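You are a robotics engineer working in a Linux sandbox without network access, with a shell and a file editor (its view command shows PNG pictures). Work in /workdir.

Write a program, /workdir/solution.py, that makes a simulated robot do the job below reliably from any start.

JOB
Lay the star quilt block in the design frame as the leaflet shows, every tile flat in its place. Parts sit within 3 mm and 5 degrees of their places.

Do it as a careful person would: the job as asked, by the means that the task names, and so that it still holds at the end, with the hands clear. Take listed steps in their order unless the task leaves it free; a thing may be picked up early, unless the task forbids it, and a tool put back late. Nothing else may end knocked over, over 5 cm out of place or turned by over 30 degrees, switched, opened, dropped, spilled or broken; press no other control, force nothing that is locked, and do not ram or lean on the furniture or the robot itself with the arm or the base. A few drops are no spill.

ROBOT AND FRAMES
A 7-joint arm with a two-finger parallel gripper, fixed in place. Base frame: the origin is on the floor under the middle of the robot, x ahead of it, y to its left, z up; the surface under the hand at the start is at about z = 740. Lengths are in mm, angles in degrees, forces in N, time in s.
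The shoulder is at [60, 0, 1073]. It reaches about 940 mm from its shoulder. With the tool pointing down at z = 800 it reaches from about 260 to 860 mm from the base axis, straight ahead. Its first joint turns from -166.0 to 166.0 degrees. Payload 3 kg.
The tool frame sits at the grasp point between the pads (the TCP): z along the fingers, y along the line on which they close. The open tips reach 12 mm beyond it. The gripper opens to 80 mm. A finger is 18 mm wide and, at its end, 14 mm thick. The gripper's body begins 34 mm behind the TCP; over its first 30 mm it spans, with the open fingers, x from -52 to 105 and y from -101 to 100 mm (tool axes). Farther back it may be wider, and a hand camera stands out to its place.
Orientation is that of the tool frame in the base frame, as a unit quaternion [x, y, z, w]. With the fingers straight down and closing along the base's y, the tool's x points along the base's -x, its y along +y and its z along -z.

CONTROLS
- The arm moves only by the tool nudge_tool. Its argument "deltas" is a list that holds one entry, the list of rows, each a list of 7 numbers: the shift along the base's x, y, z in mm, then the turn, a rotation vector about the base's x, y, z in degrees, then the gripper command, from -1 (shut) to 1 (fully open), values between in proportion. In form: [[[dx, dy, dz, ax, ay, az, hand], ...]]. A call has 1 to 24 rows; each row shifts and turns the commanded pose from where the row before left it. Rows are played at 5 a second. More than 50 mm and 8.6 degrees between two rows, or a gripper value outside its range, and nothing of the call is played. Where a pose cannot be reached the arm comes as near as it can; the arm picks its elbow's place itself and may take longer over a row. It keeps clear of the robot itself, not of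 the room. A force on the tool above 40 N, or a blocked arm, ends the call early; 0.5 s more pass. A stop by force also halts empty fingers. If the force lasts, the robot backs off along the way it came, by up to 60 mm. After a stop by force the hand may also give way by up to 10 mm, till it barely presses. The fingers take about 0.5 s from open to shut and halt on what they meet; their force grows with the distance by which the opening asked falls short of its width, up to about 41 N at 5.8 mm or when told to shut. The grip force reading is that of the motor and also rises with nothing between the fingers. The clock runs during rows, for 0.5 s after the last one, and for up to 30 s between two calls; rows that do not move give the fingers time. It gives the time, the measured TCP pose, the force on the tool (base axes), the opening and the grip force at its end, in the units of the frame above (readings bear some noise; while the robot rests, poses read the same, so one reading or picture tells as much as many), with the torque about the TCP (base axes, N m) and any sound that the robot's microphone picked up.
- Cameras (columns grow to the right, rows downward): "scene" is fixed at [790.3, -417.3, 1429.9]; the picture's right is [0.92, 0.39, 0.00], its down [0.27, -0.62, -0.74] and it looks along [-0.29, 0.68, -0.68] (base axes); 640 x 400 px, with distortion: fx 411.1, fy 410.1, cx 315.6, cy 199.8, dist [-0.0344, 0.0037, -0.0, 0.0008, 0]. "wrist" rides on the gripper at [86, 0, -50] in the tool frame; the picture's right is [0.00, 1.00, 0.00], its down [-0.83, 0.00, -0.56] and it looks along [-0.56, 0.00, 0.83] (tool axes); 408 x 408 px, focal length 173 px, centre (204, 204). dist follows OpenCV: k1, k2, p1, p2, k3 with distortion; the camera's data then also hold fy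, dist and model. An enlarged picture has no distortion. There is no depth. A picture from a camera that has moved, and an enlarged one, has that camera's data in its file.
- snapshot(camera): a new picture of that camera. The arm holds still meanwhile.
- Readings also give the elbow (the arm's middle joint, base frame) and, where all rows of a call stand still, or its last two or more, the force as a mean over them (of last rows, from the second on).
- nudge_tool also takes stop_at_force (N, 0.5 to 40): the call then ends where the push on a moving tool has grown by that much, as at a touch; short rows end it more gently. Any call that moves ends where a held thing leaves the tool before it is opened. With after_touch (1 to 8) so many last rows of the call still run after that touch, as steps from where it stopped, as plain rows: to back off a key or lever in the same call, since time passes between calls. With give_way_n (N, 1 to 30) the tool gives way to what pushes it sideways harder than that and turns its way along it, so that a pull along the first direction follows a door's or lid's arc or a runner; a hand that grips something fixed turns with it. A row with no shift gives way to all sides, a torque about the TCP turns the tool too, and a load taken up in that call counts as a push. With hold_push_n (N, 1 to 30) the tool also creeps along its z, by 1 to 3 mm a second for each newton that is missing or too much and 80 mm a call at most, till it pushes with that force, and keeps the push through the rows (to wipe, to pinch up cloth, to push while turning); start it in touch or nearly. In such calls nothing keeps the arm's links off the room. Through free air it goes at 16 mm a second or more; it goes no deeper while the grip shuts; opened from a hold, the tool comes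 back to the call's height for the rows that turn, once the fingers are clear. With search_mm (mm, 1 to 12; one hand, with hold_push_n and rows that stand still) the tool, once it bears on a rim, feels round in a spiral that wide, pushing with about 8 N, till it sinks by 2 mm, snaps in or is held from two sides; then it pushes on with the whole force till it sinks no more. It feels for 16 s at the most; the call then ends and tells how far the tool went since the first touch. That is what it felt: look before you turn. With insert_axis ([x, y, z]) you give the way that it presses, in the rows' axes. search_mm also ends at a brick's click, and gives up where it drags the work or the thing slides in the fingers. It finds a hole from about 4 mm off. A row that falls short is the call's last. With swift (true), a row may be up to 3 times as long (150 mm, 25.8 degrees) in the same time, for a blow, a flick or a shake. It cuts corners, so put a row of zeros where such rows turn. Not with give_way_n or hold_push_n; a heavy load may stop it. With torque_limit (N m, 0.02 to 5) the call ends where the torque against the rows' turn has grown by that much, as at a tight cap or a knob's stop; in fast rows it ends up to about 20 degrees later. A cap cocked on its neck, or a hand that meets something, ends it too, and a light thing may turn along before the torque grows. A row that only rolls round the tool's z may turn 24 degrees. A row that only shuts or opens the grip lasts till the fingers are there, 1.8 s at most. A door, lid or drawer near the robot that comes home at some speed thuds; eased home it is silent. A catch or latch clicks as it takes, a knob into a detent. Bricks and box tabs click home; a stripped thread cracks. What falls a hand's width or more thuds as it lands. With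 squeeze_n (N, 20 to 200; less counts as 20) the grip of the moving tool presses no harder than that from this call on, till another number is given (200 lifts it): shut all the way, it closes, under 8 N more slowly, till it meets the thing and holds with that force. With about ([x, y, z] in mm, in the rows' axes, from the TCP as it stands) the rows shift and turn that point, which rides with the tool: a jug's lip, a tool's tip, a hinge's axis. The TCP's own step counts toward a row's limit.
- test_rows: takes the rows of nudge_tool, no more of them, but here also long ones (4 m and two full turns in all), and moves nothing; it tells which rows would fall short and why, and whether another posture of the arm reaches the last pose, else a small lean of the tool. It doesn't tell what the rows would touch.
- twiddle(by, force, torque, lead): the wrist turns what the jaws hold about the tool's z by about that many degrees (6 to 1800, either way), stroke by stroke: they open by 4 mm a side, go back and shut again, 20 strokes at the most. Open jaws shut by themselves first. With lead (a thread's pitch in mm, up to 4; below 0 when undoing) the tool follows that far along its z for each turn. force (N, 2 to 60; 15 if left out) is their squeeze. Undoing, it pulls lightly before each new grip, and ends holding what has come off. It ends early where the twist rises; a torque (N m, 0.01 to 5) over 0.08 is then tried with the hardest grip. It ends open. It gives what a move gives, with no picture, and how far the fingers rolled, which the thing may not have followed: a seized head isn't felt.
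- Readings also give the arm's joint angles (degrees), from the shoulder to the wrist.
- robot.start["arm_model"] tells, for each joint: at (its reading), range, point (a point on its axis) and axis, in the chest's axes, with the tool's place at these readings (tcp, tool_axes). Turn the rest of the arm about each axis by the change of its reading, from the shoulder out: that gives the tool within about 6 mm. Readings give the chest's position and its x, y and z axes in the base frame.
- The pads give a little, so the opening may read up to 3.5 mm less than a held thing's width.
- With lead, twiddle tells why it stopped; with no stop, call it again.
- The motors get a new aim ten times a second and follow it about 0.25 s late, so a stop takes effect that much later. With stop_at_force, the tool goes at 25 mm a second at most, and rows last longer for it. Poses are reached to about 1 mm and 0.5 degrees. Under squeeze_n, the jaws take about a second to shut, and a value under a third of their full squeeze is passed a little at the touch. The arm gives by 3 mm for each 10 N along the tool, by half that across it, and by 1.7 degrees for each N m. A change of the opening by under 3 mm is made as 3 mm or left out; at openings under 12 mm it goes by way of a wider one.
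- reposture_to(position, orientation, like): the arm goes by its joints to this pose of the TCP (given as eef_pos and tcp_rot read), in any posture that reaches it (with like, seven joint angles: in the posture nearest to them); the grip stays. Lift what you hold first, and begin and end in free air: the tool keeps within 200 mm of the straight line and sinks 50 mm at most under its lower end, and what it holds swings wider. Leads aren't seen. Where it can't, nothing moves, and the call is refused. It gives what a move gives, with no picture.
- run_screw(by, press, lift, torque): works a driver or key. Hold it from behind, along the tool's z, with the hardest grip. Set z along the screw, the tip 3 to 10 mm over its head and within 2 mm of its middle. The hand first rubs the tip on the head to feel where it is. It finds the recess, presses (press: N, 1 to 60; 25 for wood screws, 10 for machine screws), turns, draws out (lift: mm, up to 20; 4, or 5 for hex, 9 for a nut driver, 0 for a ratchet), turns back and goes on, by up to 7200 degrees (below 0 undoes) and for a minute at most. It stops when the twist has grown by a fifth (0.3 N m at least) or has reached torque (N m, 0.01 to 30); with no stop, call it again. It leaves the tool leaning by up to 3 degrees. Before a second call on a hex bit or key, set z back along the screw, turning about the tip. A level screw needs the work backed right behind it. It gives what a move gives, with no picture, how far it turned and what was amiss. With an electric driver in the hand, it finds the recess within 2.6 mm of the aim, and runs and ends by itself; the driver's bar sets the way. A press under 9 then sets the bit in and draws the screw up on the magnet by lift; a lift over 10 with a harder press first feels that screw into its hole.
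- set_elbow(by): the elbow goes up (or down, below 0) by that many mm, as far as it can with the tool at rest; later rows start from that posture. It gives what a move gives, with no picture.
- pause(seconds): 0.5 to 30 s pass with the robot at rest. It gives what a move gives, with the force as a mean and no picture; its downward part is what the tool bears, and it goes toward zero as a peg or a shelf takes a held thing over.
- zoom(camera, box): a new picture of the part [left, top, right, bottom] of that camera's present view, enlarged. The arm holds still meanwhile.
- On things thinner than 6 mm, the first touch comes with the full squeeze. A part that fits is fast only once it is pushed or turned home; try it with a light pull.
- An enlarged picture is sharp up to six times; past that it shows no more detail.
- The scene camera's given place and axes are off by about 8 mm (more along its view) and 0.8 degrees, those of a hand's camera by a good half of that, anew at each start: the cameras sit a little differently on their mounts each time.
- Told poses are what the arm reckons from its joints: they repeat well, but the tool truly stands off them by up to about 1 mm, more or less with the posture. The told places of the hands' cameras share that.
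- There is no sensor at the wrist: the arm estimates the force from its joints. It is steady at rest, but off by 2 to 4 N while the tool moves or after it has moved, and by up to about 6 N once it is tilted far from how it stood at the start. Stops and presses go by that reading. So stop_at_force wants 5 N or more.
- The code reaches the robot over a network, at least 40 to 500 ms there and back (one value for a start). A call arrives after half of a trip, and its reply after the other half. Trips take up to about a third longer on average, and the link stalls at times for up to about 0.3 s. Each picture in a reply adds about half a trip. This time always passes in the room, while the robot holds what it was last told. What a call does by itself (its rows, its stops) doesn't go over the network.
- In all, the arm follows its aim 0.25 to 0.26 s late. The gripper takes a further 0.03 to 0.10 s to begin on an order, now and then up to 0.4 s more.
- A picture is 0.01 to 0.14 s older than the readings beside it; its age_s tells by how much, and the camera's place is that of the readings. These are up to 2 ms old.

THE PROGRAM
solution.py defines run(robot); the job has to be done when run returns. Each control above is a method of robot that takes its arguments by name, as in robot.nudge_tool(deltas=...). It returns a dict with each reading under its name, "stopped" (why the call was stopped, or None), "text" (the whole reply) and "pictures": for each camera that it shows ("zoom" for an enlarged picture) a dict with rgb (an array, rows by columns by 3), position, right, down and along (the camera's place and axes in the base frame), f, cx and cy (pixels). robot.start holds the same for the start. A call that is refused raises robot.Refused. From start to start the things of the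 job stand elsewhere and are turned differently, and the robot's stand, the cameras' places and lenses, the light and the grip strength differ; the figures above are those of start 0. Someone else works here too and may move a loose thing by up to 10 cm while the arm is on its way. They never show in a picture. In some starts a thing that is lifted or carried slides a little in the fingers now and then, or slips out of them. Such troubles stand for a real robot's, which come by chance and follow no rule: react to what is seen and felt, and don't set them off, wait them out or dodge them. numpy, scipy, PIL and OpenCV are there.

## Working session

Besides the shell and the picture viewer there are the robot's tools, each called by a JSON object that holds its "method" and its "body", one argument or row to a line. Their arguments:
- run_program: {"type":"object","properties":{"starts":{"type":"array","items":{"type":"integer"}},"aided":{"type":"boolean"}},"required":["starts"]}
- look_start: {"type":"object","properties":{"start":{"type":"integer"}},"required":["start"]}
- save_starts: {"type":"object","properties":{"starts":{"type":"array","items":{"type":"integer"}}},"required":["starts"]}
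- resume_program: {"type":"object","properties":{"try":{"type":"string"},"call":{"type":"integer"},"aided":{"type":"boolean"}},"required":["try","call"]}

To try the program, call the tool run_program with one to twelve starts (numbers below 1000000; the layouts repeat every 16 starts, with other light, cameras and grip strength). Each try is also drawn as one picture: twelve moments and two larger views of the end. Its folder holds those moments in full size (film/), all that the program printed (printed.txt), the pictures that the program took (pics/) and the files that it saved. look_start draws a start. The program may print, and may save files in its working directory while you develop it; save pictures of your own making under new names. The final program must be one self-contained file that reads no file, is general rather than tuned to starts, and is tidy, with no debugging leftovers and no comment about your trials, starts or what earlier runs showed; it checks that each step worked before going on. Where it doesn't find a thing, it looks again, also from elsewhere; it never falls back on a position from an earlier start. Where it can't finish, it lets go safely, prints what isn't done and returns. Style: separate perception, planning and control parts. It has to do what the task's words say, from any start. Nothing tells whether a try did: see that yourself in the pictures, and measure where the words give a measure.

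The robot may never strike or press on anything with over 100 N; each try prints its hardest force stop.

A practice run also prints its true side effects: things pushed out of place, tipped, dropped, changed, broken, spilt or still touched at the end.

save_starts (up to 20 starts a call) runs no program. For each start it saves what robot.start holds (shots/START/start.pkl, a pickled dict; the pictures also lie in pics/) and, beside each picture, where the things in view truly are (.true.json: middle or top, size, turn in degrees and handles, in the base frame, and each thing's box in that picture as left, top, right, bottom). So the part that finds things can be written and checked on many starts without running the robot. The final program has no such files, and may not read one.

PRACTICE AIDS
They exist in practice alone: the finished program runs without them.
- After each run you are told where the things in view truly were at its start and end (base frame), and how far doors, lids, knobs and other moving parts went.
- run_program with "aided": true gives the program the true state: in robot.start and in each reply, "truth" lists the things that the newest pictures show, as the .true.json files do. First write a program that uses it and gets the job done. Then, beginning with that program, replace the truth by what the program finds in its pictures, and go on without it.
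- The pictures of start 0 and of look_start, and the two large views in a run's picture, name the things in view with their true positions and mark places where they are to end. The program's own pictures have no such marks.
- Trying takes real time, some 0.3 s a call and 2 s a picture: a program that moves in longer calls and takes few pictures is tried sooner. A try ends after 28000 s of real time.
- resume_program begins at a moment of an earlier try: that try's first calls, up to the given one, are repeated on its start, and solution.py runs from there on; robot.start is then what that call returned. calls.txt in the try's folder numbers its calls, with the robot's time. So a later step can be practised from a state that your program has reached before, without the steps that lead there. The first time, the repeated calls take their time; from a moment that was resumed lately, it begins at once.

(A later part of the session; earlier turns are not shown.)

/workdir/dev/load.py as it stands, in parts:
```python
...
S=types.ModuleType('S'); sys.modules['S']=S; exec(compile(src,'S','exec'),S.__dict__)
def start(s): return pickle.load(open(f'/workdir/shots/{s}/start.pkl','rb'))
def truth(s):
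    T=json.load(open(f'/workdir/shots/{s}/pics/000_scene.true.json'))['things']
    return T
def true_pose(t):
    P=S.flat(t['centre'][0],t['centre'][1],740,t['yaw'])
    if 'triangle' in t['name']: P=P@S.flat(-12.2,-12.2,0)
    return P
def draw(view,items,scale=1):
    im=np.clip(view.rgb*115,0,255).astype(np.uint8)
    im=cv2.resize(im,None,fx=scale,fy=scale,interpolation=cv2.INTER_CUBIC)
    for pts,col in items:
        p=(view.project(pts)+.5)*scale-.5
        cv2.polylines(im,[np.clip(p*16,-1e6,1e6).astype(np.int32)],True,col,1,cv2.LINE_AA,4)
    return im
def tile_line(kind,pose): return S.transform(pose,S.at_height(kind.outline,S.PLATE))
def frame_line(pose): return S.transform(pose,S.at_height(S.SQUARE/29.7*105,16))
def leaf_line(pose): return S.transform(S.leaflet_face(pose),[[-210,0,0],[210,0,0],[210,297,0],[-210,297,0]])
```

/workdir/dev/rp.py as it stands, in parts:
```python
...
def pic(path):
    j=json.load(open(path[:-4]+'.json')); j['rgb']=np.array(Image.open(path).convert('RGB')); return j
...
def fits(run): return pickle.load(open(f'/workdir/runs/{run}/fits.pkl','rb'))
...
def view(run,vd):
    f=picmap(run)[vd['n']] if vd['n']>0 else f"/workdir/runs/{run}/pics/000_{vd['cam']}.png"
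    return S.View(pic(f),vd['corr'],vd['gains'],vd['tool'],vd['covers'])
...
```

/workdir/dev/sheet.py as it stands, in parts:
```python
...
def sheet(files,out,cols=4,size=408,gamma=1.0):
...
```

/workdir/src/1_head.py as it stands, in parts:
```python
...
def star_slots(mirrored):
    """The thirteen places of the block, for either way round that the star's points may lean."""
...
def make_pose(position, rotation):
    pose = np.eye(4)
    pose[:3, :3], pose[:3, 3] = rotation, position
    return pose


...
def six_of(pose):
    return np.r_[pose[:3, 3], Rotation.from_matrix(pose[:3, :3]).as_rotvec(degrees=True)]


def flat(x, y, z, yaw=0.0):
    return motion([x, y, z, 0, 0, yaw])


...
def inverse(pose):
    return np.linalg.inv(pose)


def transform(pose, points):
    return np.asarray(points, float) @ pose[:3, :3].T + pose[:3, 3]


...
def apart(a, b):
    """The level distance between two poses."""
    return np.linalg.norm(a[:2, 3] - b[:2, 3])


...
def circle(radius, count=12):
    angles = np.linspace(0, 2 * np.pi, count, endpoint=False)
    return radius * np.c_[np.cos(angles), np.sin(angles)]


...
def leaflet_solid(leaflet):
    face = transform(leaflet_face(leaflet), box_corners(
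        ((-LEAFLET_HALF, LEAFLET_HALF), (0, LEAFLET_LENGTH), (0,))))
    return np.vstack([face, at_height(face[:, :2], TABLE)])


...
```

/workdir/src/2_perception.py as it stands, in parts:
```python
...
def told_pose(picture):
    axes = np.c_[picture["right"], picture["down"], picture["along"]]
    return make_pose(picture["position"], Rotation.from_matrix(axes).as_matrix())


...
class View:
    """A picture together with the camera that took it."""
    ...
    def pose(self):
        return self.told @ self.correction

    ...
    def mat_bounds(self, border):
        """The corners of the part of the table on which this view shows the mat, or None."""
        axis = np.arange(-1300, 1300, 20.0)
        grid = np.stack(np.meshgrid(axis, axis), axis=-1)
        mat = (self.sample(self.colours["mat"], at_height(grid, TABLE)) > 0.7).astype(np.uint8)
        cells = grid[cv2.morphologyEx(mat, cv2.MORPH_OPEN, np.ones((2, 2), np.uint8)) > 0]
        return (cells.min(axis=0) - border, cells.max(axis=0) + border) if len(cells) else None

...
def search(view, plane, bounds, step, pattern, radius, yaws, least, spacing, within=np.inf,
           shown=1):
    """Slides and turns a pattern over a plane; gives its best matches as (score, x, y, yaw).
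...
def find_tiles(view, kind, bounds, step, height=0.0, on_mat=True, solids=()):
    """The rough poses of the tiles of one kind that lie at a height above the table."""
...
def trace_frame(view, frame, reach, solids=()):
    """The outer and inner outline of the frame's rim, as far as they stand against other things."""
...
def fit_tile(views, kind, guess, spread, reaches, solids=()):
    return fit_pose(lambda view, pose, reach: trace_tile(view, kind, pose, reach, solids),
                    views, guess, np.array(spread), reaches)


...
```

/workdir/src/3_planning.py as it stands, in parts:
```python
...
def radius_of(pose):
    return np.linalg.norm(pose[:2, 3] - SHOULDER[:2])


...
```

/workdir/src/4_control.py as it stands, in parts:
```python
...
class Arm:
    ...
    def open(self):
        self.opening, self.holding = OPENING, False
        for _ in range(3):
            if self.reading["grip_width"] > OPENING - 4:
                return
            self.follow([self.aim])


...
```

{"method": "resume_program", "body": {
  "try": "007_start14",
  "call": 48,
  "aided": true
}}

```text
start 14: the program ran to its end; ended at 73 s after 7 calls; force stops 0; side effects: none; picture: runs/009_start14/film.png
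truly, at the start (base frame, mm): design frame middle [593.0, 527.0, 748.0], turned -48.0 degrees; yellow square tile middle [566.0, 328.0, 751.0], turned -136.0 degrees; red triangle tile middle [326.0, 558.0, 751.0], turned 86.0 degrees; red triangle tile middle [704.0, 188.0, 751.0], turned 125.0 degrees; red triangle tile middle [232.0, 785.0, 751.0], turned -56.0 degrees; red triangle tile middle [813.0, 103.0, 751.0], turned -128.0 degrees; cream triangle tile middle [452.0, 425.0, 751.0], turned 111.0 degrees; cream triangle tile middle [448.0, 801.0, 751.0], turned -20.0 degrees; cream triangle tile middle [368.0, 722.0, 751.0], turned 149.0 degrees; cream triangle tile middle [150.0, 743.0, 751.0], turned -46.0 degrees; blue square tile middle [471.0, 652.0, 751.0], turned 137.0 degrees; blue square tile middle [753.0, 283.0, 751.0], turned -168.0 degrees; blue square tile middle [267.0, 641.0, 751.0], turned -34.0 degrees; blue square tile middle [700.0, 391.0, 751.0], turned -119.0 degrees
truly, at the end (base frame, mm): design frame middle [593.0, 527.0, 748.0], turned -48.0 degrees; yellow square tile middle [594.0, 528.0, 761.0], turned -138.0 degrees; red triangle tile middle [326.0, 558.0, 751.0], turned 86.0 degrees; red triangle tile middle [704.0, 188.0, 751.0], turned 125.0 degrees; red triangle tile middle [636.0, 570.0, 762.0], turned -48.0 degrees; red triangle tile middle [813.0, 103.0, 751.0], turned -128.0 degrees; cream triangle tile middle [452.0, 425.0, 751.0], turned 111.0 degrees; cream triangle tile middle [448.0, 801.0, 751.0], turned -20.0 degrees; cream triangle tile middle [368.0, 722.0, 751.0], turned 149.0 degrees; cream triangle tile middle [150.0, 743.0, 751.0], turned -46.0 degrees; blue square tile middle [471.0, 652.0, 751.0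], turned 137.0 degrees; blue square tile middle [753.0, 283.0, 751.0], turned -168.0 degrees; blue square tile middle [267.0, 641.0, 751.0], turned -34.0 degrees; blue square tile middle [700.0, 391.0, 751.0], turned -119.0 degrees; leaflet middle [824.0, 733.0, 873.0], turned -53.0 degrees
66.4 [618.4, 570.1, 774.3] [-0.4, 1.5, 4.7] 11.4 37.0 [([636.0, 570.0, 763.0], 0)]
68.6 [618.4, 570.0, 774.3] [-1.8, 0.5, 5.2] 11.4 37.6 [([636.0, 570.0, 763.0], 0)]
70.6 [618.3, 570.0, 774.2] [-1.7, 0.3, 0.6] 25.5 0.1 [([636.0, 570.0, 762.0], 3)]
72.7 [618.3, 570.0, 774.3] [-1.7, 0.2, 0.6] 25.5 0.0 [([636.0, 570.0, 762.0], 3)]
```

```bash
cd /workdir; ls runs/009_start14/pics | tail -12; cat > dev/an6.py <<'E'
from rp import *
run='007_start14'; F=fits(run)
e=[e for e in F if e['view']['n']==46][0]; et=[e for e in F if e['view']['n']==47][0]
fr=e['pose']; ims=[]
v=view(run,e['view']); 
def ridges(fr):
    return [(S.transform(fr,[[a,-90,z],[a,90,z]]),(255,255,0)) for a in(-30,30) for z in (12,)]+[(S.transform(fr,[[-90,a,z],[90,a,z]]),(255,255,0)) for a in(-30,30) for z in (12,)]
im=draw(v,[(frame_line(fr),(0,255,0)),(tile_line(S.RED,et['pose']),(255,0,255)),*ridges(fr)],3)
for u in S.trace_frame(v,fr,1.5,e['solids']).found: cv2.circle(im,(int(round((u[0]+.5)*3)),int(round((u[1]+.5)*3))),2,(0,255,255),-1)
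ims.append(im)
for f in sorted(glob.glob('/workdir/runs/009_start14/pics/*zoom.png'))[-4::2]+sorted(glob.glob('/workdir/runs/009_start14/pics/*zoom.png'))[-1:]:
    vd=e['view']; v=S.View(pic(f),vd['corr'],vd['gains'],None,[])
    t=S.fit_tile([v],S.RED,fr@S.star_slots(False)[10].pose@S.flat(0,0,2),(3,3,2,3,3,2),(3,1.5,1))
    print(f,S.six_of(S.inverse(fr)@t.pose),t.count)
    ims.append(draw(v,[(frame_line(fr),(0,255,0)),(tile_line(S.RED,t.pose),(255,0,255)),*ridges(fr)],3))
sheet(ims,'/tmp/a.png',2,1000)
E
cd dev; python3 an6.py
```

```text
061_zoom.json
061_zoom.png
063_zoom.json
063_zoom.png
066_zoom.json
066_zoom.png
068_zoom.json
068_zoom.png
/workdir/runs/009_start14/pics/061_zoom.png [ 46.66  15.22  11.12   0.11  -0.58 -89.65] 42
/workdir/runs/009_start14/pics/066_zoom.png [ 47.23  15.01  10.99   1.69  -0.68 -89.58] 39
/workdir/runs/009_start14/pics/068_zoom.png [ 47.22  15.01  10.99   1.65  -0.67 -89.58] 39
```

View /tmp/a.png

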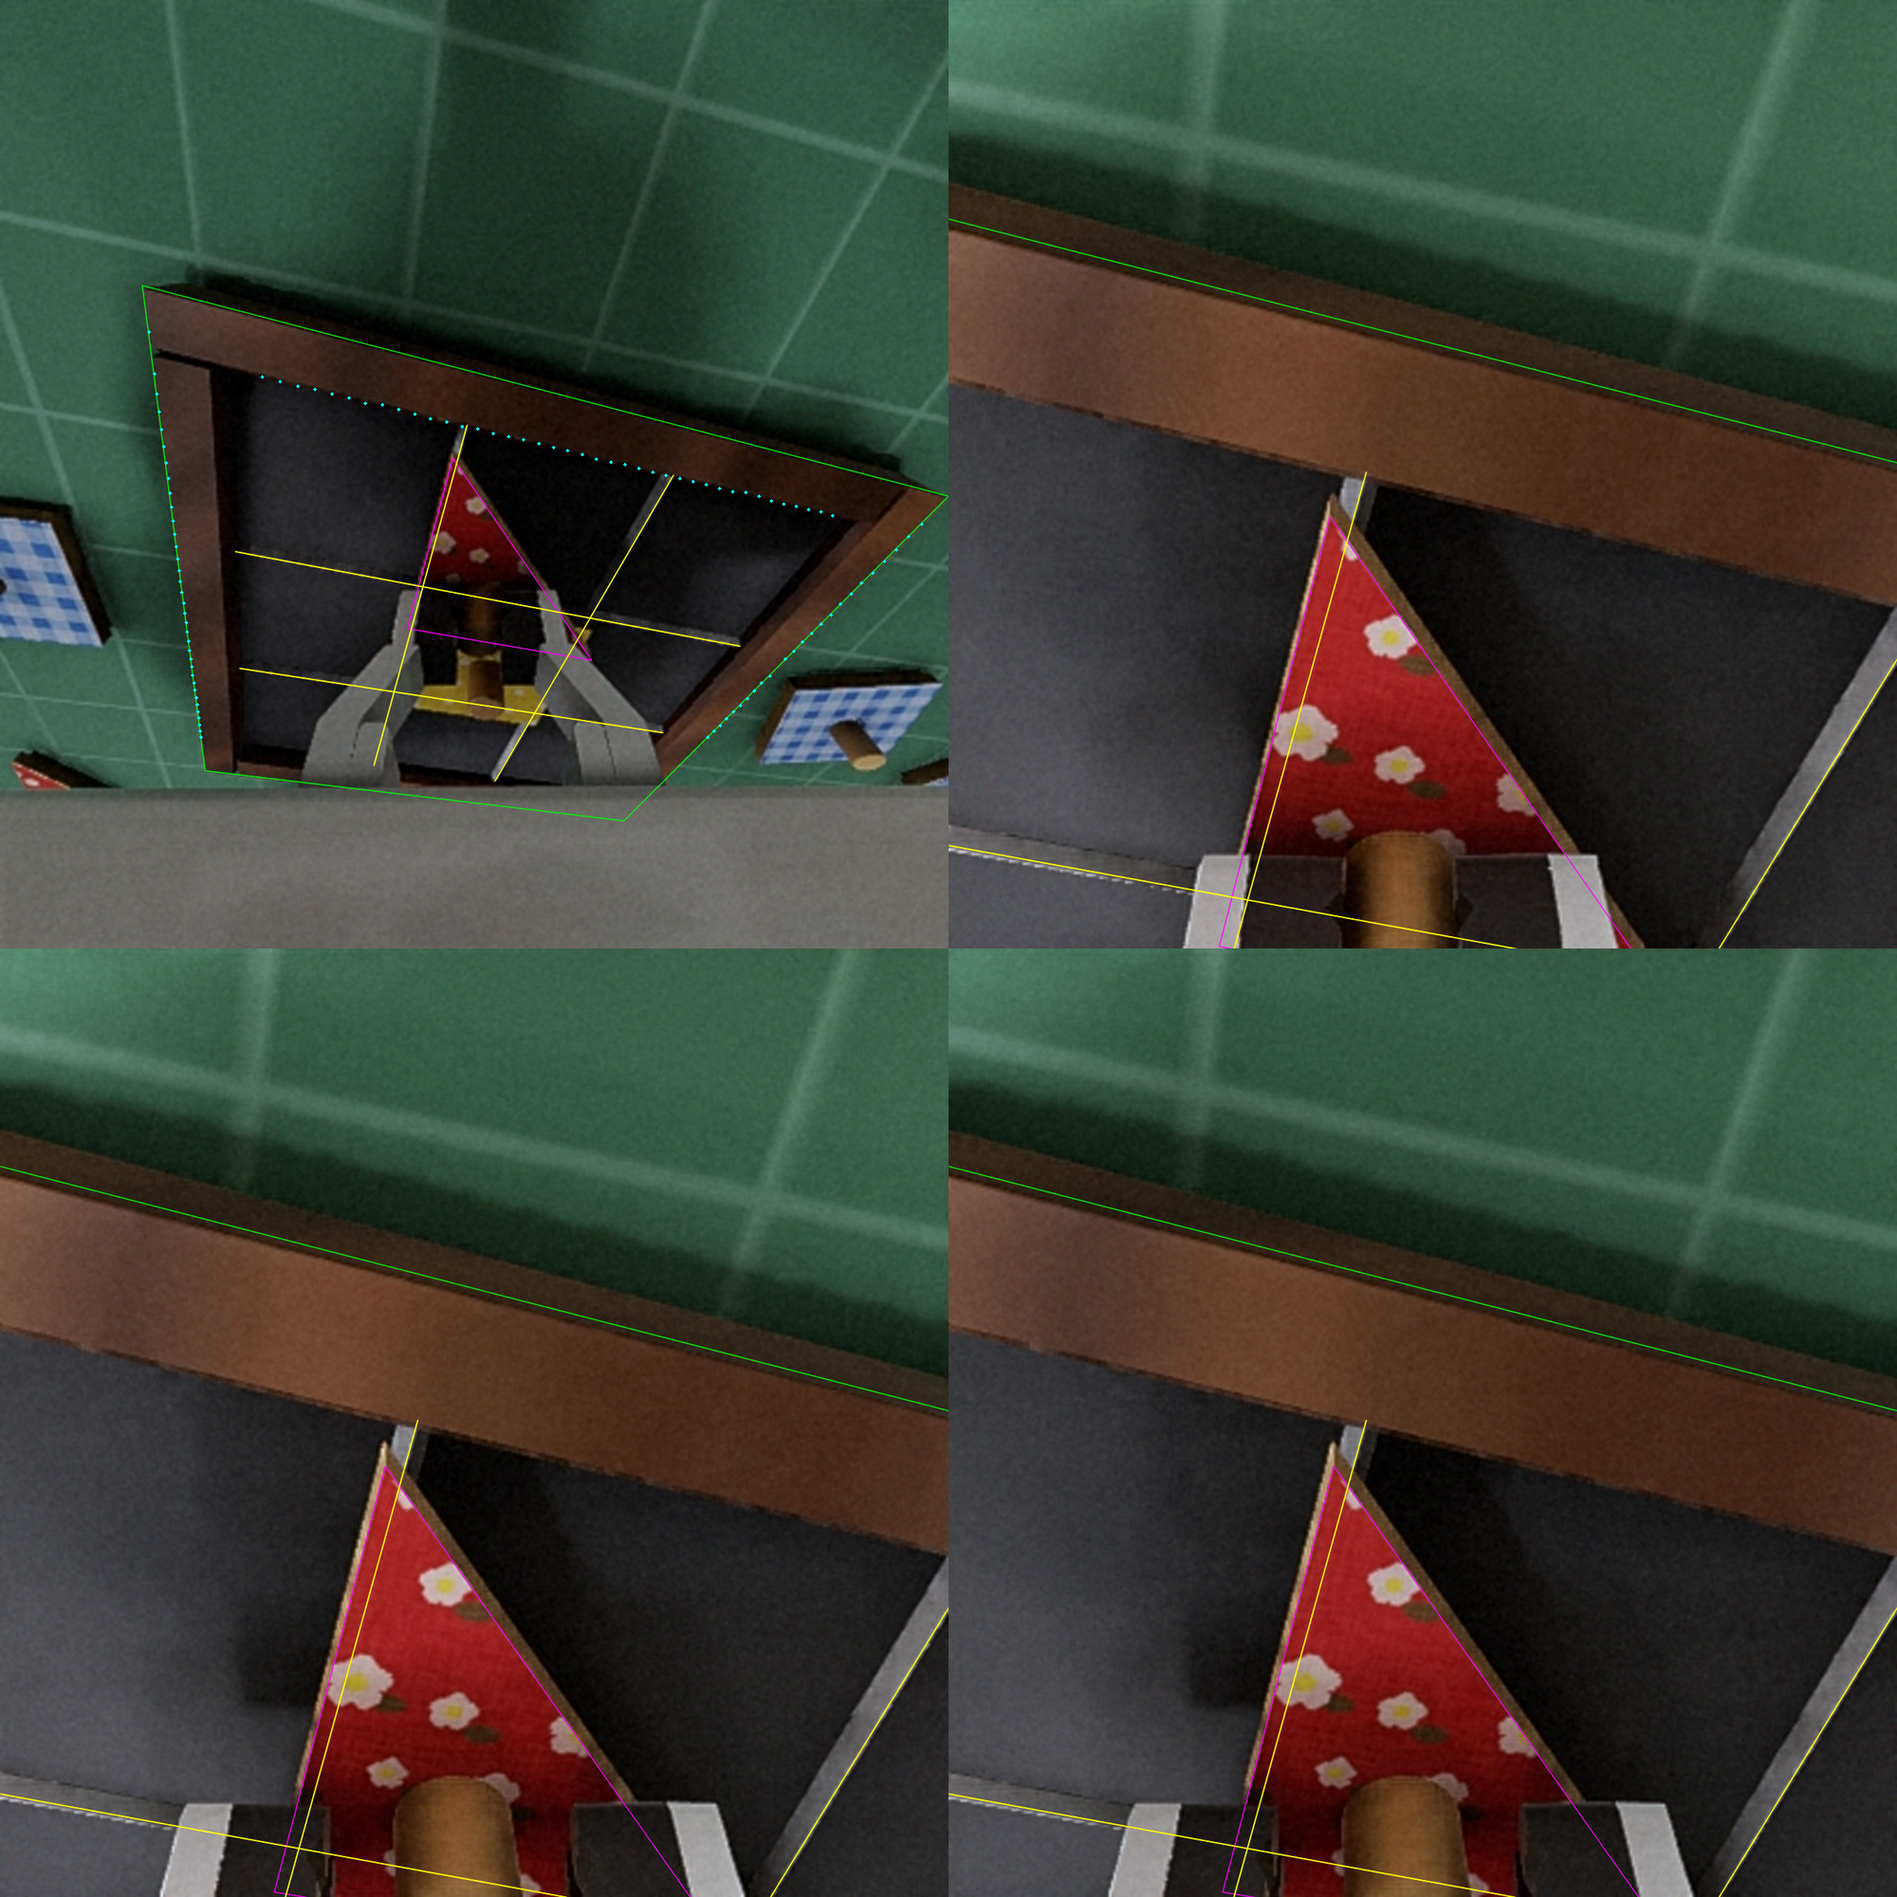

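```bash
cd /workdir; cat > dev/an7.py <<'E'
from rp import *
import re
for s in range(16):
    st=start(s); P=S.make_pose(st['eef_pos'],S.Rotation.from_quat(st['tcp_rot']).as_matrix())
    print(s,st['eef_pos'],st['tcp_rot'],S.six_of(S.inverse(P)@S.told_pose(st['pictures']['wrist'])))
for run in ['007_start14','007_start0']:
    L=open(f'/workdir/runs/{run}/printed.txt').read().split('\n')
    at={int(m[1]):np.array(eval(m[2])) for l in L for m in [re.search(r'#(\d+).* at (\[.*?\])',l)] if m}
    for e in fits(run)[:60]:
        n=e['view']['n']
        if e['view']['cam']=='wrist' and n-1 in at: T=e['view']['tool']; print(run,n,(at[n-1]-T[:3,3]),(at[n-1]-T[:3,3])@T[:3,:3])
E
cd dev; python3 an7.py | cut -c1-150 | head -60
```

```text
0 [390.0, 402.3, 989.3] [0.001, 1.0, 0.0, 0.0] [ 86.1   -0.57 -51.   -26.74 -26.86  87.13]
1 [403.0, 363.2, 988.4] [0.0, 1.0, 0.0, 0.0] [ 85.5   -0.2  -51.1  -26.84 -26.93  87.08]
2 [383.1, 404.2, 1063.9] [0.0, 1.0, 0.0, 0.0] [ 85.5   -0.4  -51.2  -26.92 -26.79  87.09]
3 [413.2, 377.5, 987.3] [0.0, 1.0, 0.0, 0.0] [ 86.3   -0.5  -51.1  -26.69 -26.83  87.1 ]
4 [66.4, 474.0, 1078.0] [0.0, 1.0, 0.0, 0.0] [ 87.2    0.1  -51.1  -26.78 -26.8   87.17]
5 [120.8, 528.9, 1010.3] [0.0, 1.0, 0.0, 0.0] [ 85.4   -0.8  -51.1  -26.9  -26.67  87.1 ]
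6 [435.6, 313.9, 1025.6] [0.0, 1.0, 0.0, 0.0] [ 87.     0.8  -51.1  -26.72 -26.78  87.1 ]
7 [545.2, 72.5, 1082.2] [0.0, 1.0, 0.0, 0.0] [ 86.    -0.4  -51.1  -26.87 -26.79  87.02]
8 [-96.5, 430.3, 1046.9] [0.0, 1.0, 0.0, 0.0] [ 85.6    0.   -50.9  -26.8  -26.81  87.05]
9 [377.2, 306.2, 1045.5] [0.001, 1.0, 0.0, -0.001] [ 86.5    0.63 -51.23 -26.74 -26.81  86.98]
10 [484.4, 11.2, 1001.0] [0.0, 1.0, 0.0, -0.001] [ 85.7   -0.9  -51.13 -26.77 -26.74  87.02]
11 [371.8, 312.1, 1080.2] [0.0, 1.0, 0.0, 0.0] [ 87.2    0.1  -51.2  -26.7  -26.84  87.06]
12 [443.0, -115.1, 1025.9] [0.0, 1.0, 0.0, 0.0] [ 86.6   -0.8  -51.3  -26.67 -26.84  87.07]
13 [436.5, 212.4, 1018.9] [0.001, 1.0, 0.0, 0.0] [ 86.7    0.23 -51.1  -26.86 -26.69  87.09]
14 [376.9, 305.4, 993.5] [0.0, 1.0, 0.0, 0.0] [ 86.7    0.8  -51.   -26.81 -26.74  87.15]
15 [79.0, 438.8, 1007.7] [0.0, 1.0, 0.0, 0.0] [ 85.8    0.7  -50.8  -26.65 -26.84  86.99]
007_start14 15 [-0.17 -1.03 -0.5 ] [ 1.   -0.31  0.5 ]
007_start14 23 [ 0.04 -1.14  0.13] [ 0.97 -0.59 -0.14]
007_start14 26 [-0.16 -1.09  0.09] [ 1.03 -0.4  -0.1 ]
007_start14 31 [-0.53 -1.13 -0.89] [ 1.25 -0.11  0.88]
007_start14 35 [ 1.5  -0.93  0.15] [ 0.29  1.74 -0.14]
007_start14 43 [ 1.9  -0.89 -0.09] [0.31 2.07 0.11]
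007_start14 46 [ 1.71 -0.59  0.02] [0.45 1.76 0.01]
007_start14 51 [ 1.82 -0.83  0.22] [ 0.32  1.98 -0.2 ]
007_start14 55 [ 1.83 -1.59  0.11] [ 1.34  2.03 -0.05]
007_start14 55 [ 1.83 -1.59  0.11] [ 1.34  2.03 -0.05]
007_start14 55 [ 1.83 -1.59  0.11] [ 1.34  2.03 -0.05]
007_start14 55 [ 1.83 -1.59  0.11] [ 1.34  2.03 -0.05]
007_start14 62 [ 1.65 -1.4  -0.18] [1.18 1.81 0.26]
007_start14 62 [ 1.65 -1.4  -0.18] [1.18 1.81 0.26]
007_start14 62 [ 1.65 -1.4  -0.18] [1.18 1.81 0.26]
007_start14 62 [ 1.65 -1.4  -0.18] [1.18 1.81 0.26]
007_start14 69 [ 1.75 -1.33 -0.18] [1.3  1.76 0.25]
007_start14 69 [ 1.75 -1.33 -0.18] [1.3  1.76 0.25]
007_start14 69 [ 1.75 -1.33 -0.18] [1.3  1.76 0.25]
007_start14 69 [ 1.75 -1.33 -0.18] [1.3  1.76 0.25]
007_start14 76 [ 1.6  -1.51 -0.41] [1.1  1.89 0.49]
007_start14 76 [ 1.6  -1.51 -0.41] [1.1  1.89 0.49]
007_start14 76 [ 1.6  -1.51 -0.41] [1.1  1.89 0.49]
007_start14 76 [ 1.6  -1.51 -0.41] [1.1  1.89 0.49]
007_start14 83 [ 1.46 -1.14  0.19] [ 1.09  1.5  -0.12]
007_start14 83 [ 1.46 -1.14  0.19] [ 1.09  1.5  -0.12]
007_start14 83 [ 1.46 -1.14  0.19] [ 1.09  1.5  -0.12]
007_start14 83 [ 1.46 -1.14  0.19] [ 1.09  1.5  -0.12]
007_start14 90 [ 1.39 -1.55 -0.21] [0.88 1.88 0.26]
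007_start14 90 [ 1.39 -1.55 -0.21] [0.88 1.88 0.26]
007_start14 90 [ 1.39 -1.55 -0.21] [0.88 1.88 0.26]
007_start14 90 [ 1.39 -1.55 -0.21] [0.88 1.88 0.26]
007_start14 97 [ 1.48 -1.37 -0.  ] [1.05 1.73 0.07]
007_start14 97 [ 1.48 -1.37 -0.  ] [1.05 1.73 0.07]
007_start14 97 [ 1.48 -1.37 -0.  ] [1.05 1.73 0.07]
007_start14 97 [ 1.48 -1.37 -0.  ] [1.05 1.73 0.07]
007_start14 104 [ 1.44 -1.23  0.12] [ 1.06  1.57 -0.06]
007_start14 104 [ 1.44 -1.23  0.12] [ 1.06  1.57 -0.06]
007_start14 104 [ 1.44 -1.23  0.12] [ 1.06  1.57 -0.06]
007_start14 104 [ 1.44 -1.23  0.12] [ 1.06  1.57 -0.06]
007_start0 15 [ 0.65  0.94 -0.12] [-1.14 -0.11  0.12]
007_start0 23 [1.31 0.32 0.43] [-0.35 -1.31 -0.43]
007_start0 26 [ 0.54  0.87 -0.  ] [-0.88 -0.53  0.01]
007_start0 31 [0.57 0.86 0.12] [-0.87 -0.56 -0.11]
```

```bash
cd /workdir; cat > dev/an8.py <<'E'
from rp import *
import re
R=[];G=[]
for run in ['007_start14','007_start0','007_start6','007_start12']:
    L=open(f'/workdir/runs/{run}/printed.txt').read().split('\n')
    N=[]
    for i,l in enumerate(L):
        m=re.search(r'#(\d+).* d \[(.*?)\] at (\[.*?\]) F (\[.*?\])',l)
        if m: N.append((np.array(m[2].split(),float),np.array(eval(m[3])),np.array(eval(m[4])),'stopped' in l,'release' in L[i+1]))
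    for a,b,c,d in zip(N,N[1:],N[2:],N[3:]):
        if any(x[3] for x in(a,b,c,d)): continue
        if c[0][2]<-10 and b[0][2]<-15 and abs(b[0][:2]).max()<8 and abs(c[0][:2]).max()<2:
            (R if c[4] else G).append(np.r_[b[1]-a[1]-b[0],c[1]-b[1]-c[0]])
for X in (R,G):
    X=np.array(X); print(len(X),X.mean(0),X.std(0),[np.corrcoef(X[:,i],X[:,i+3])[0,1].round(2) for i in range(3)])
E
cd dev; python3 an8.py
```

```text
47 [ 0.02  0.13 -0.03  0.25  0.1   1.09] [0.58 0.66 0.4  0.55 0.5  0.75] [np.float64(-0.26), np.float64(-0.3), np.float64(-0.04)]
51 [0.02 0.17 0.14 0.08 0.03 0.01] [0.58 0.59 0.79 0.46 0.4  0.83] [np.float64(-0.59), np.float64(-0.39), np.float64(-0.48)]
```

```bash
cd /workdir; cat > dev/an9.py <<'E'
from rp import *
ims=[]; seen=[]
for run in ['007_start14','007_start0','007_start6','007_start12']:
    for e in fits(run):
        if e['what']!='tiles': continue
        v=view(run,e['view']); b=v.mat_bounds(40)
        if b is None or not e['truth']: continue
        for kind in (S.CREAM,):
            for p in S.find_tiles(v,kind,b,3.0,solids=[S.leaflet_solid(e['leaflet'])]):
                if np.abs(S.transform(S.inverse(e['frame']),p[:3,3])[:2]).max()<115 or S.radius_of(p)>1000: continue
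                T=[true_pose(t) for t in truth(int(run.split('start')[1])) if t['name'].startswith('cream')]
                if min(S.apart(p,t) for t in T)>25 and not any(r==run and S.apart(p,q)<20 for r,q in seen):
                    seen.append((run,p)); print(run,e['view']['n'],e['view']['cam'],S.six_of(p))
                    ims.append(draw(v,[(tile_line(kind,p),(255,0,255)),(leaf_line(e['leaflet']),(255,255,0))],2))
sheet(ims,'/tmp/a.png',3,640)
E
cd dev; time python3 an9.py
```

```text
007_start14 262 scene [733. 342. 740.   0.   0. -48.]
007_start14 355 scene [779. 355. 740.   0.   0. 150.]
007_start0 12 scene [888. 416. 740.   0.   0. 126.]
007_start6 12 scene [ 735.  732.  740.   -0.   -0. -132.]
007_start6 12 scene [1007. -188.  740.   -0.   -0. -126.]
007_start12 53 scene [ 635.  -79.  740.   -0.   -0. -138.]
007_start12 75 wrist [ 616.  -56.  740.   -0.   -0. -138.]
real	2m55.441s
user	2m44.762s
sys	0m1.178s
```

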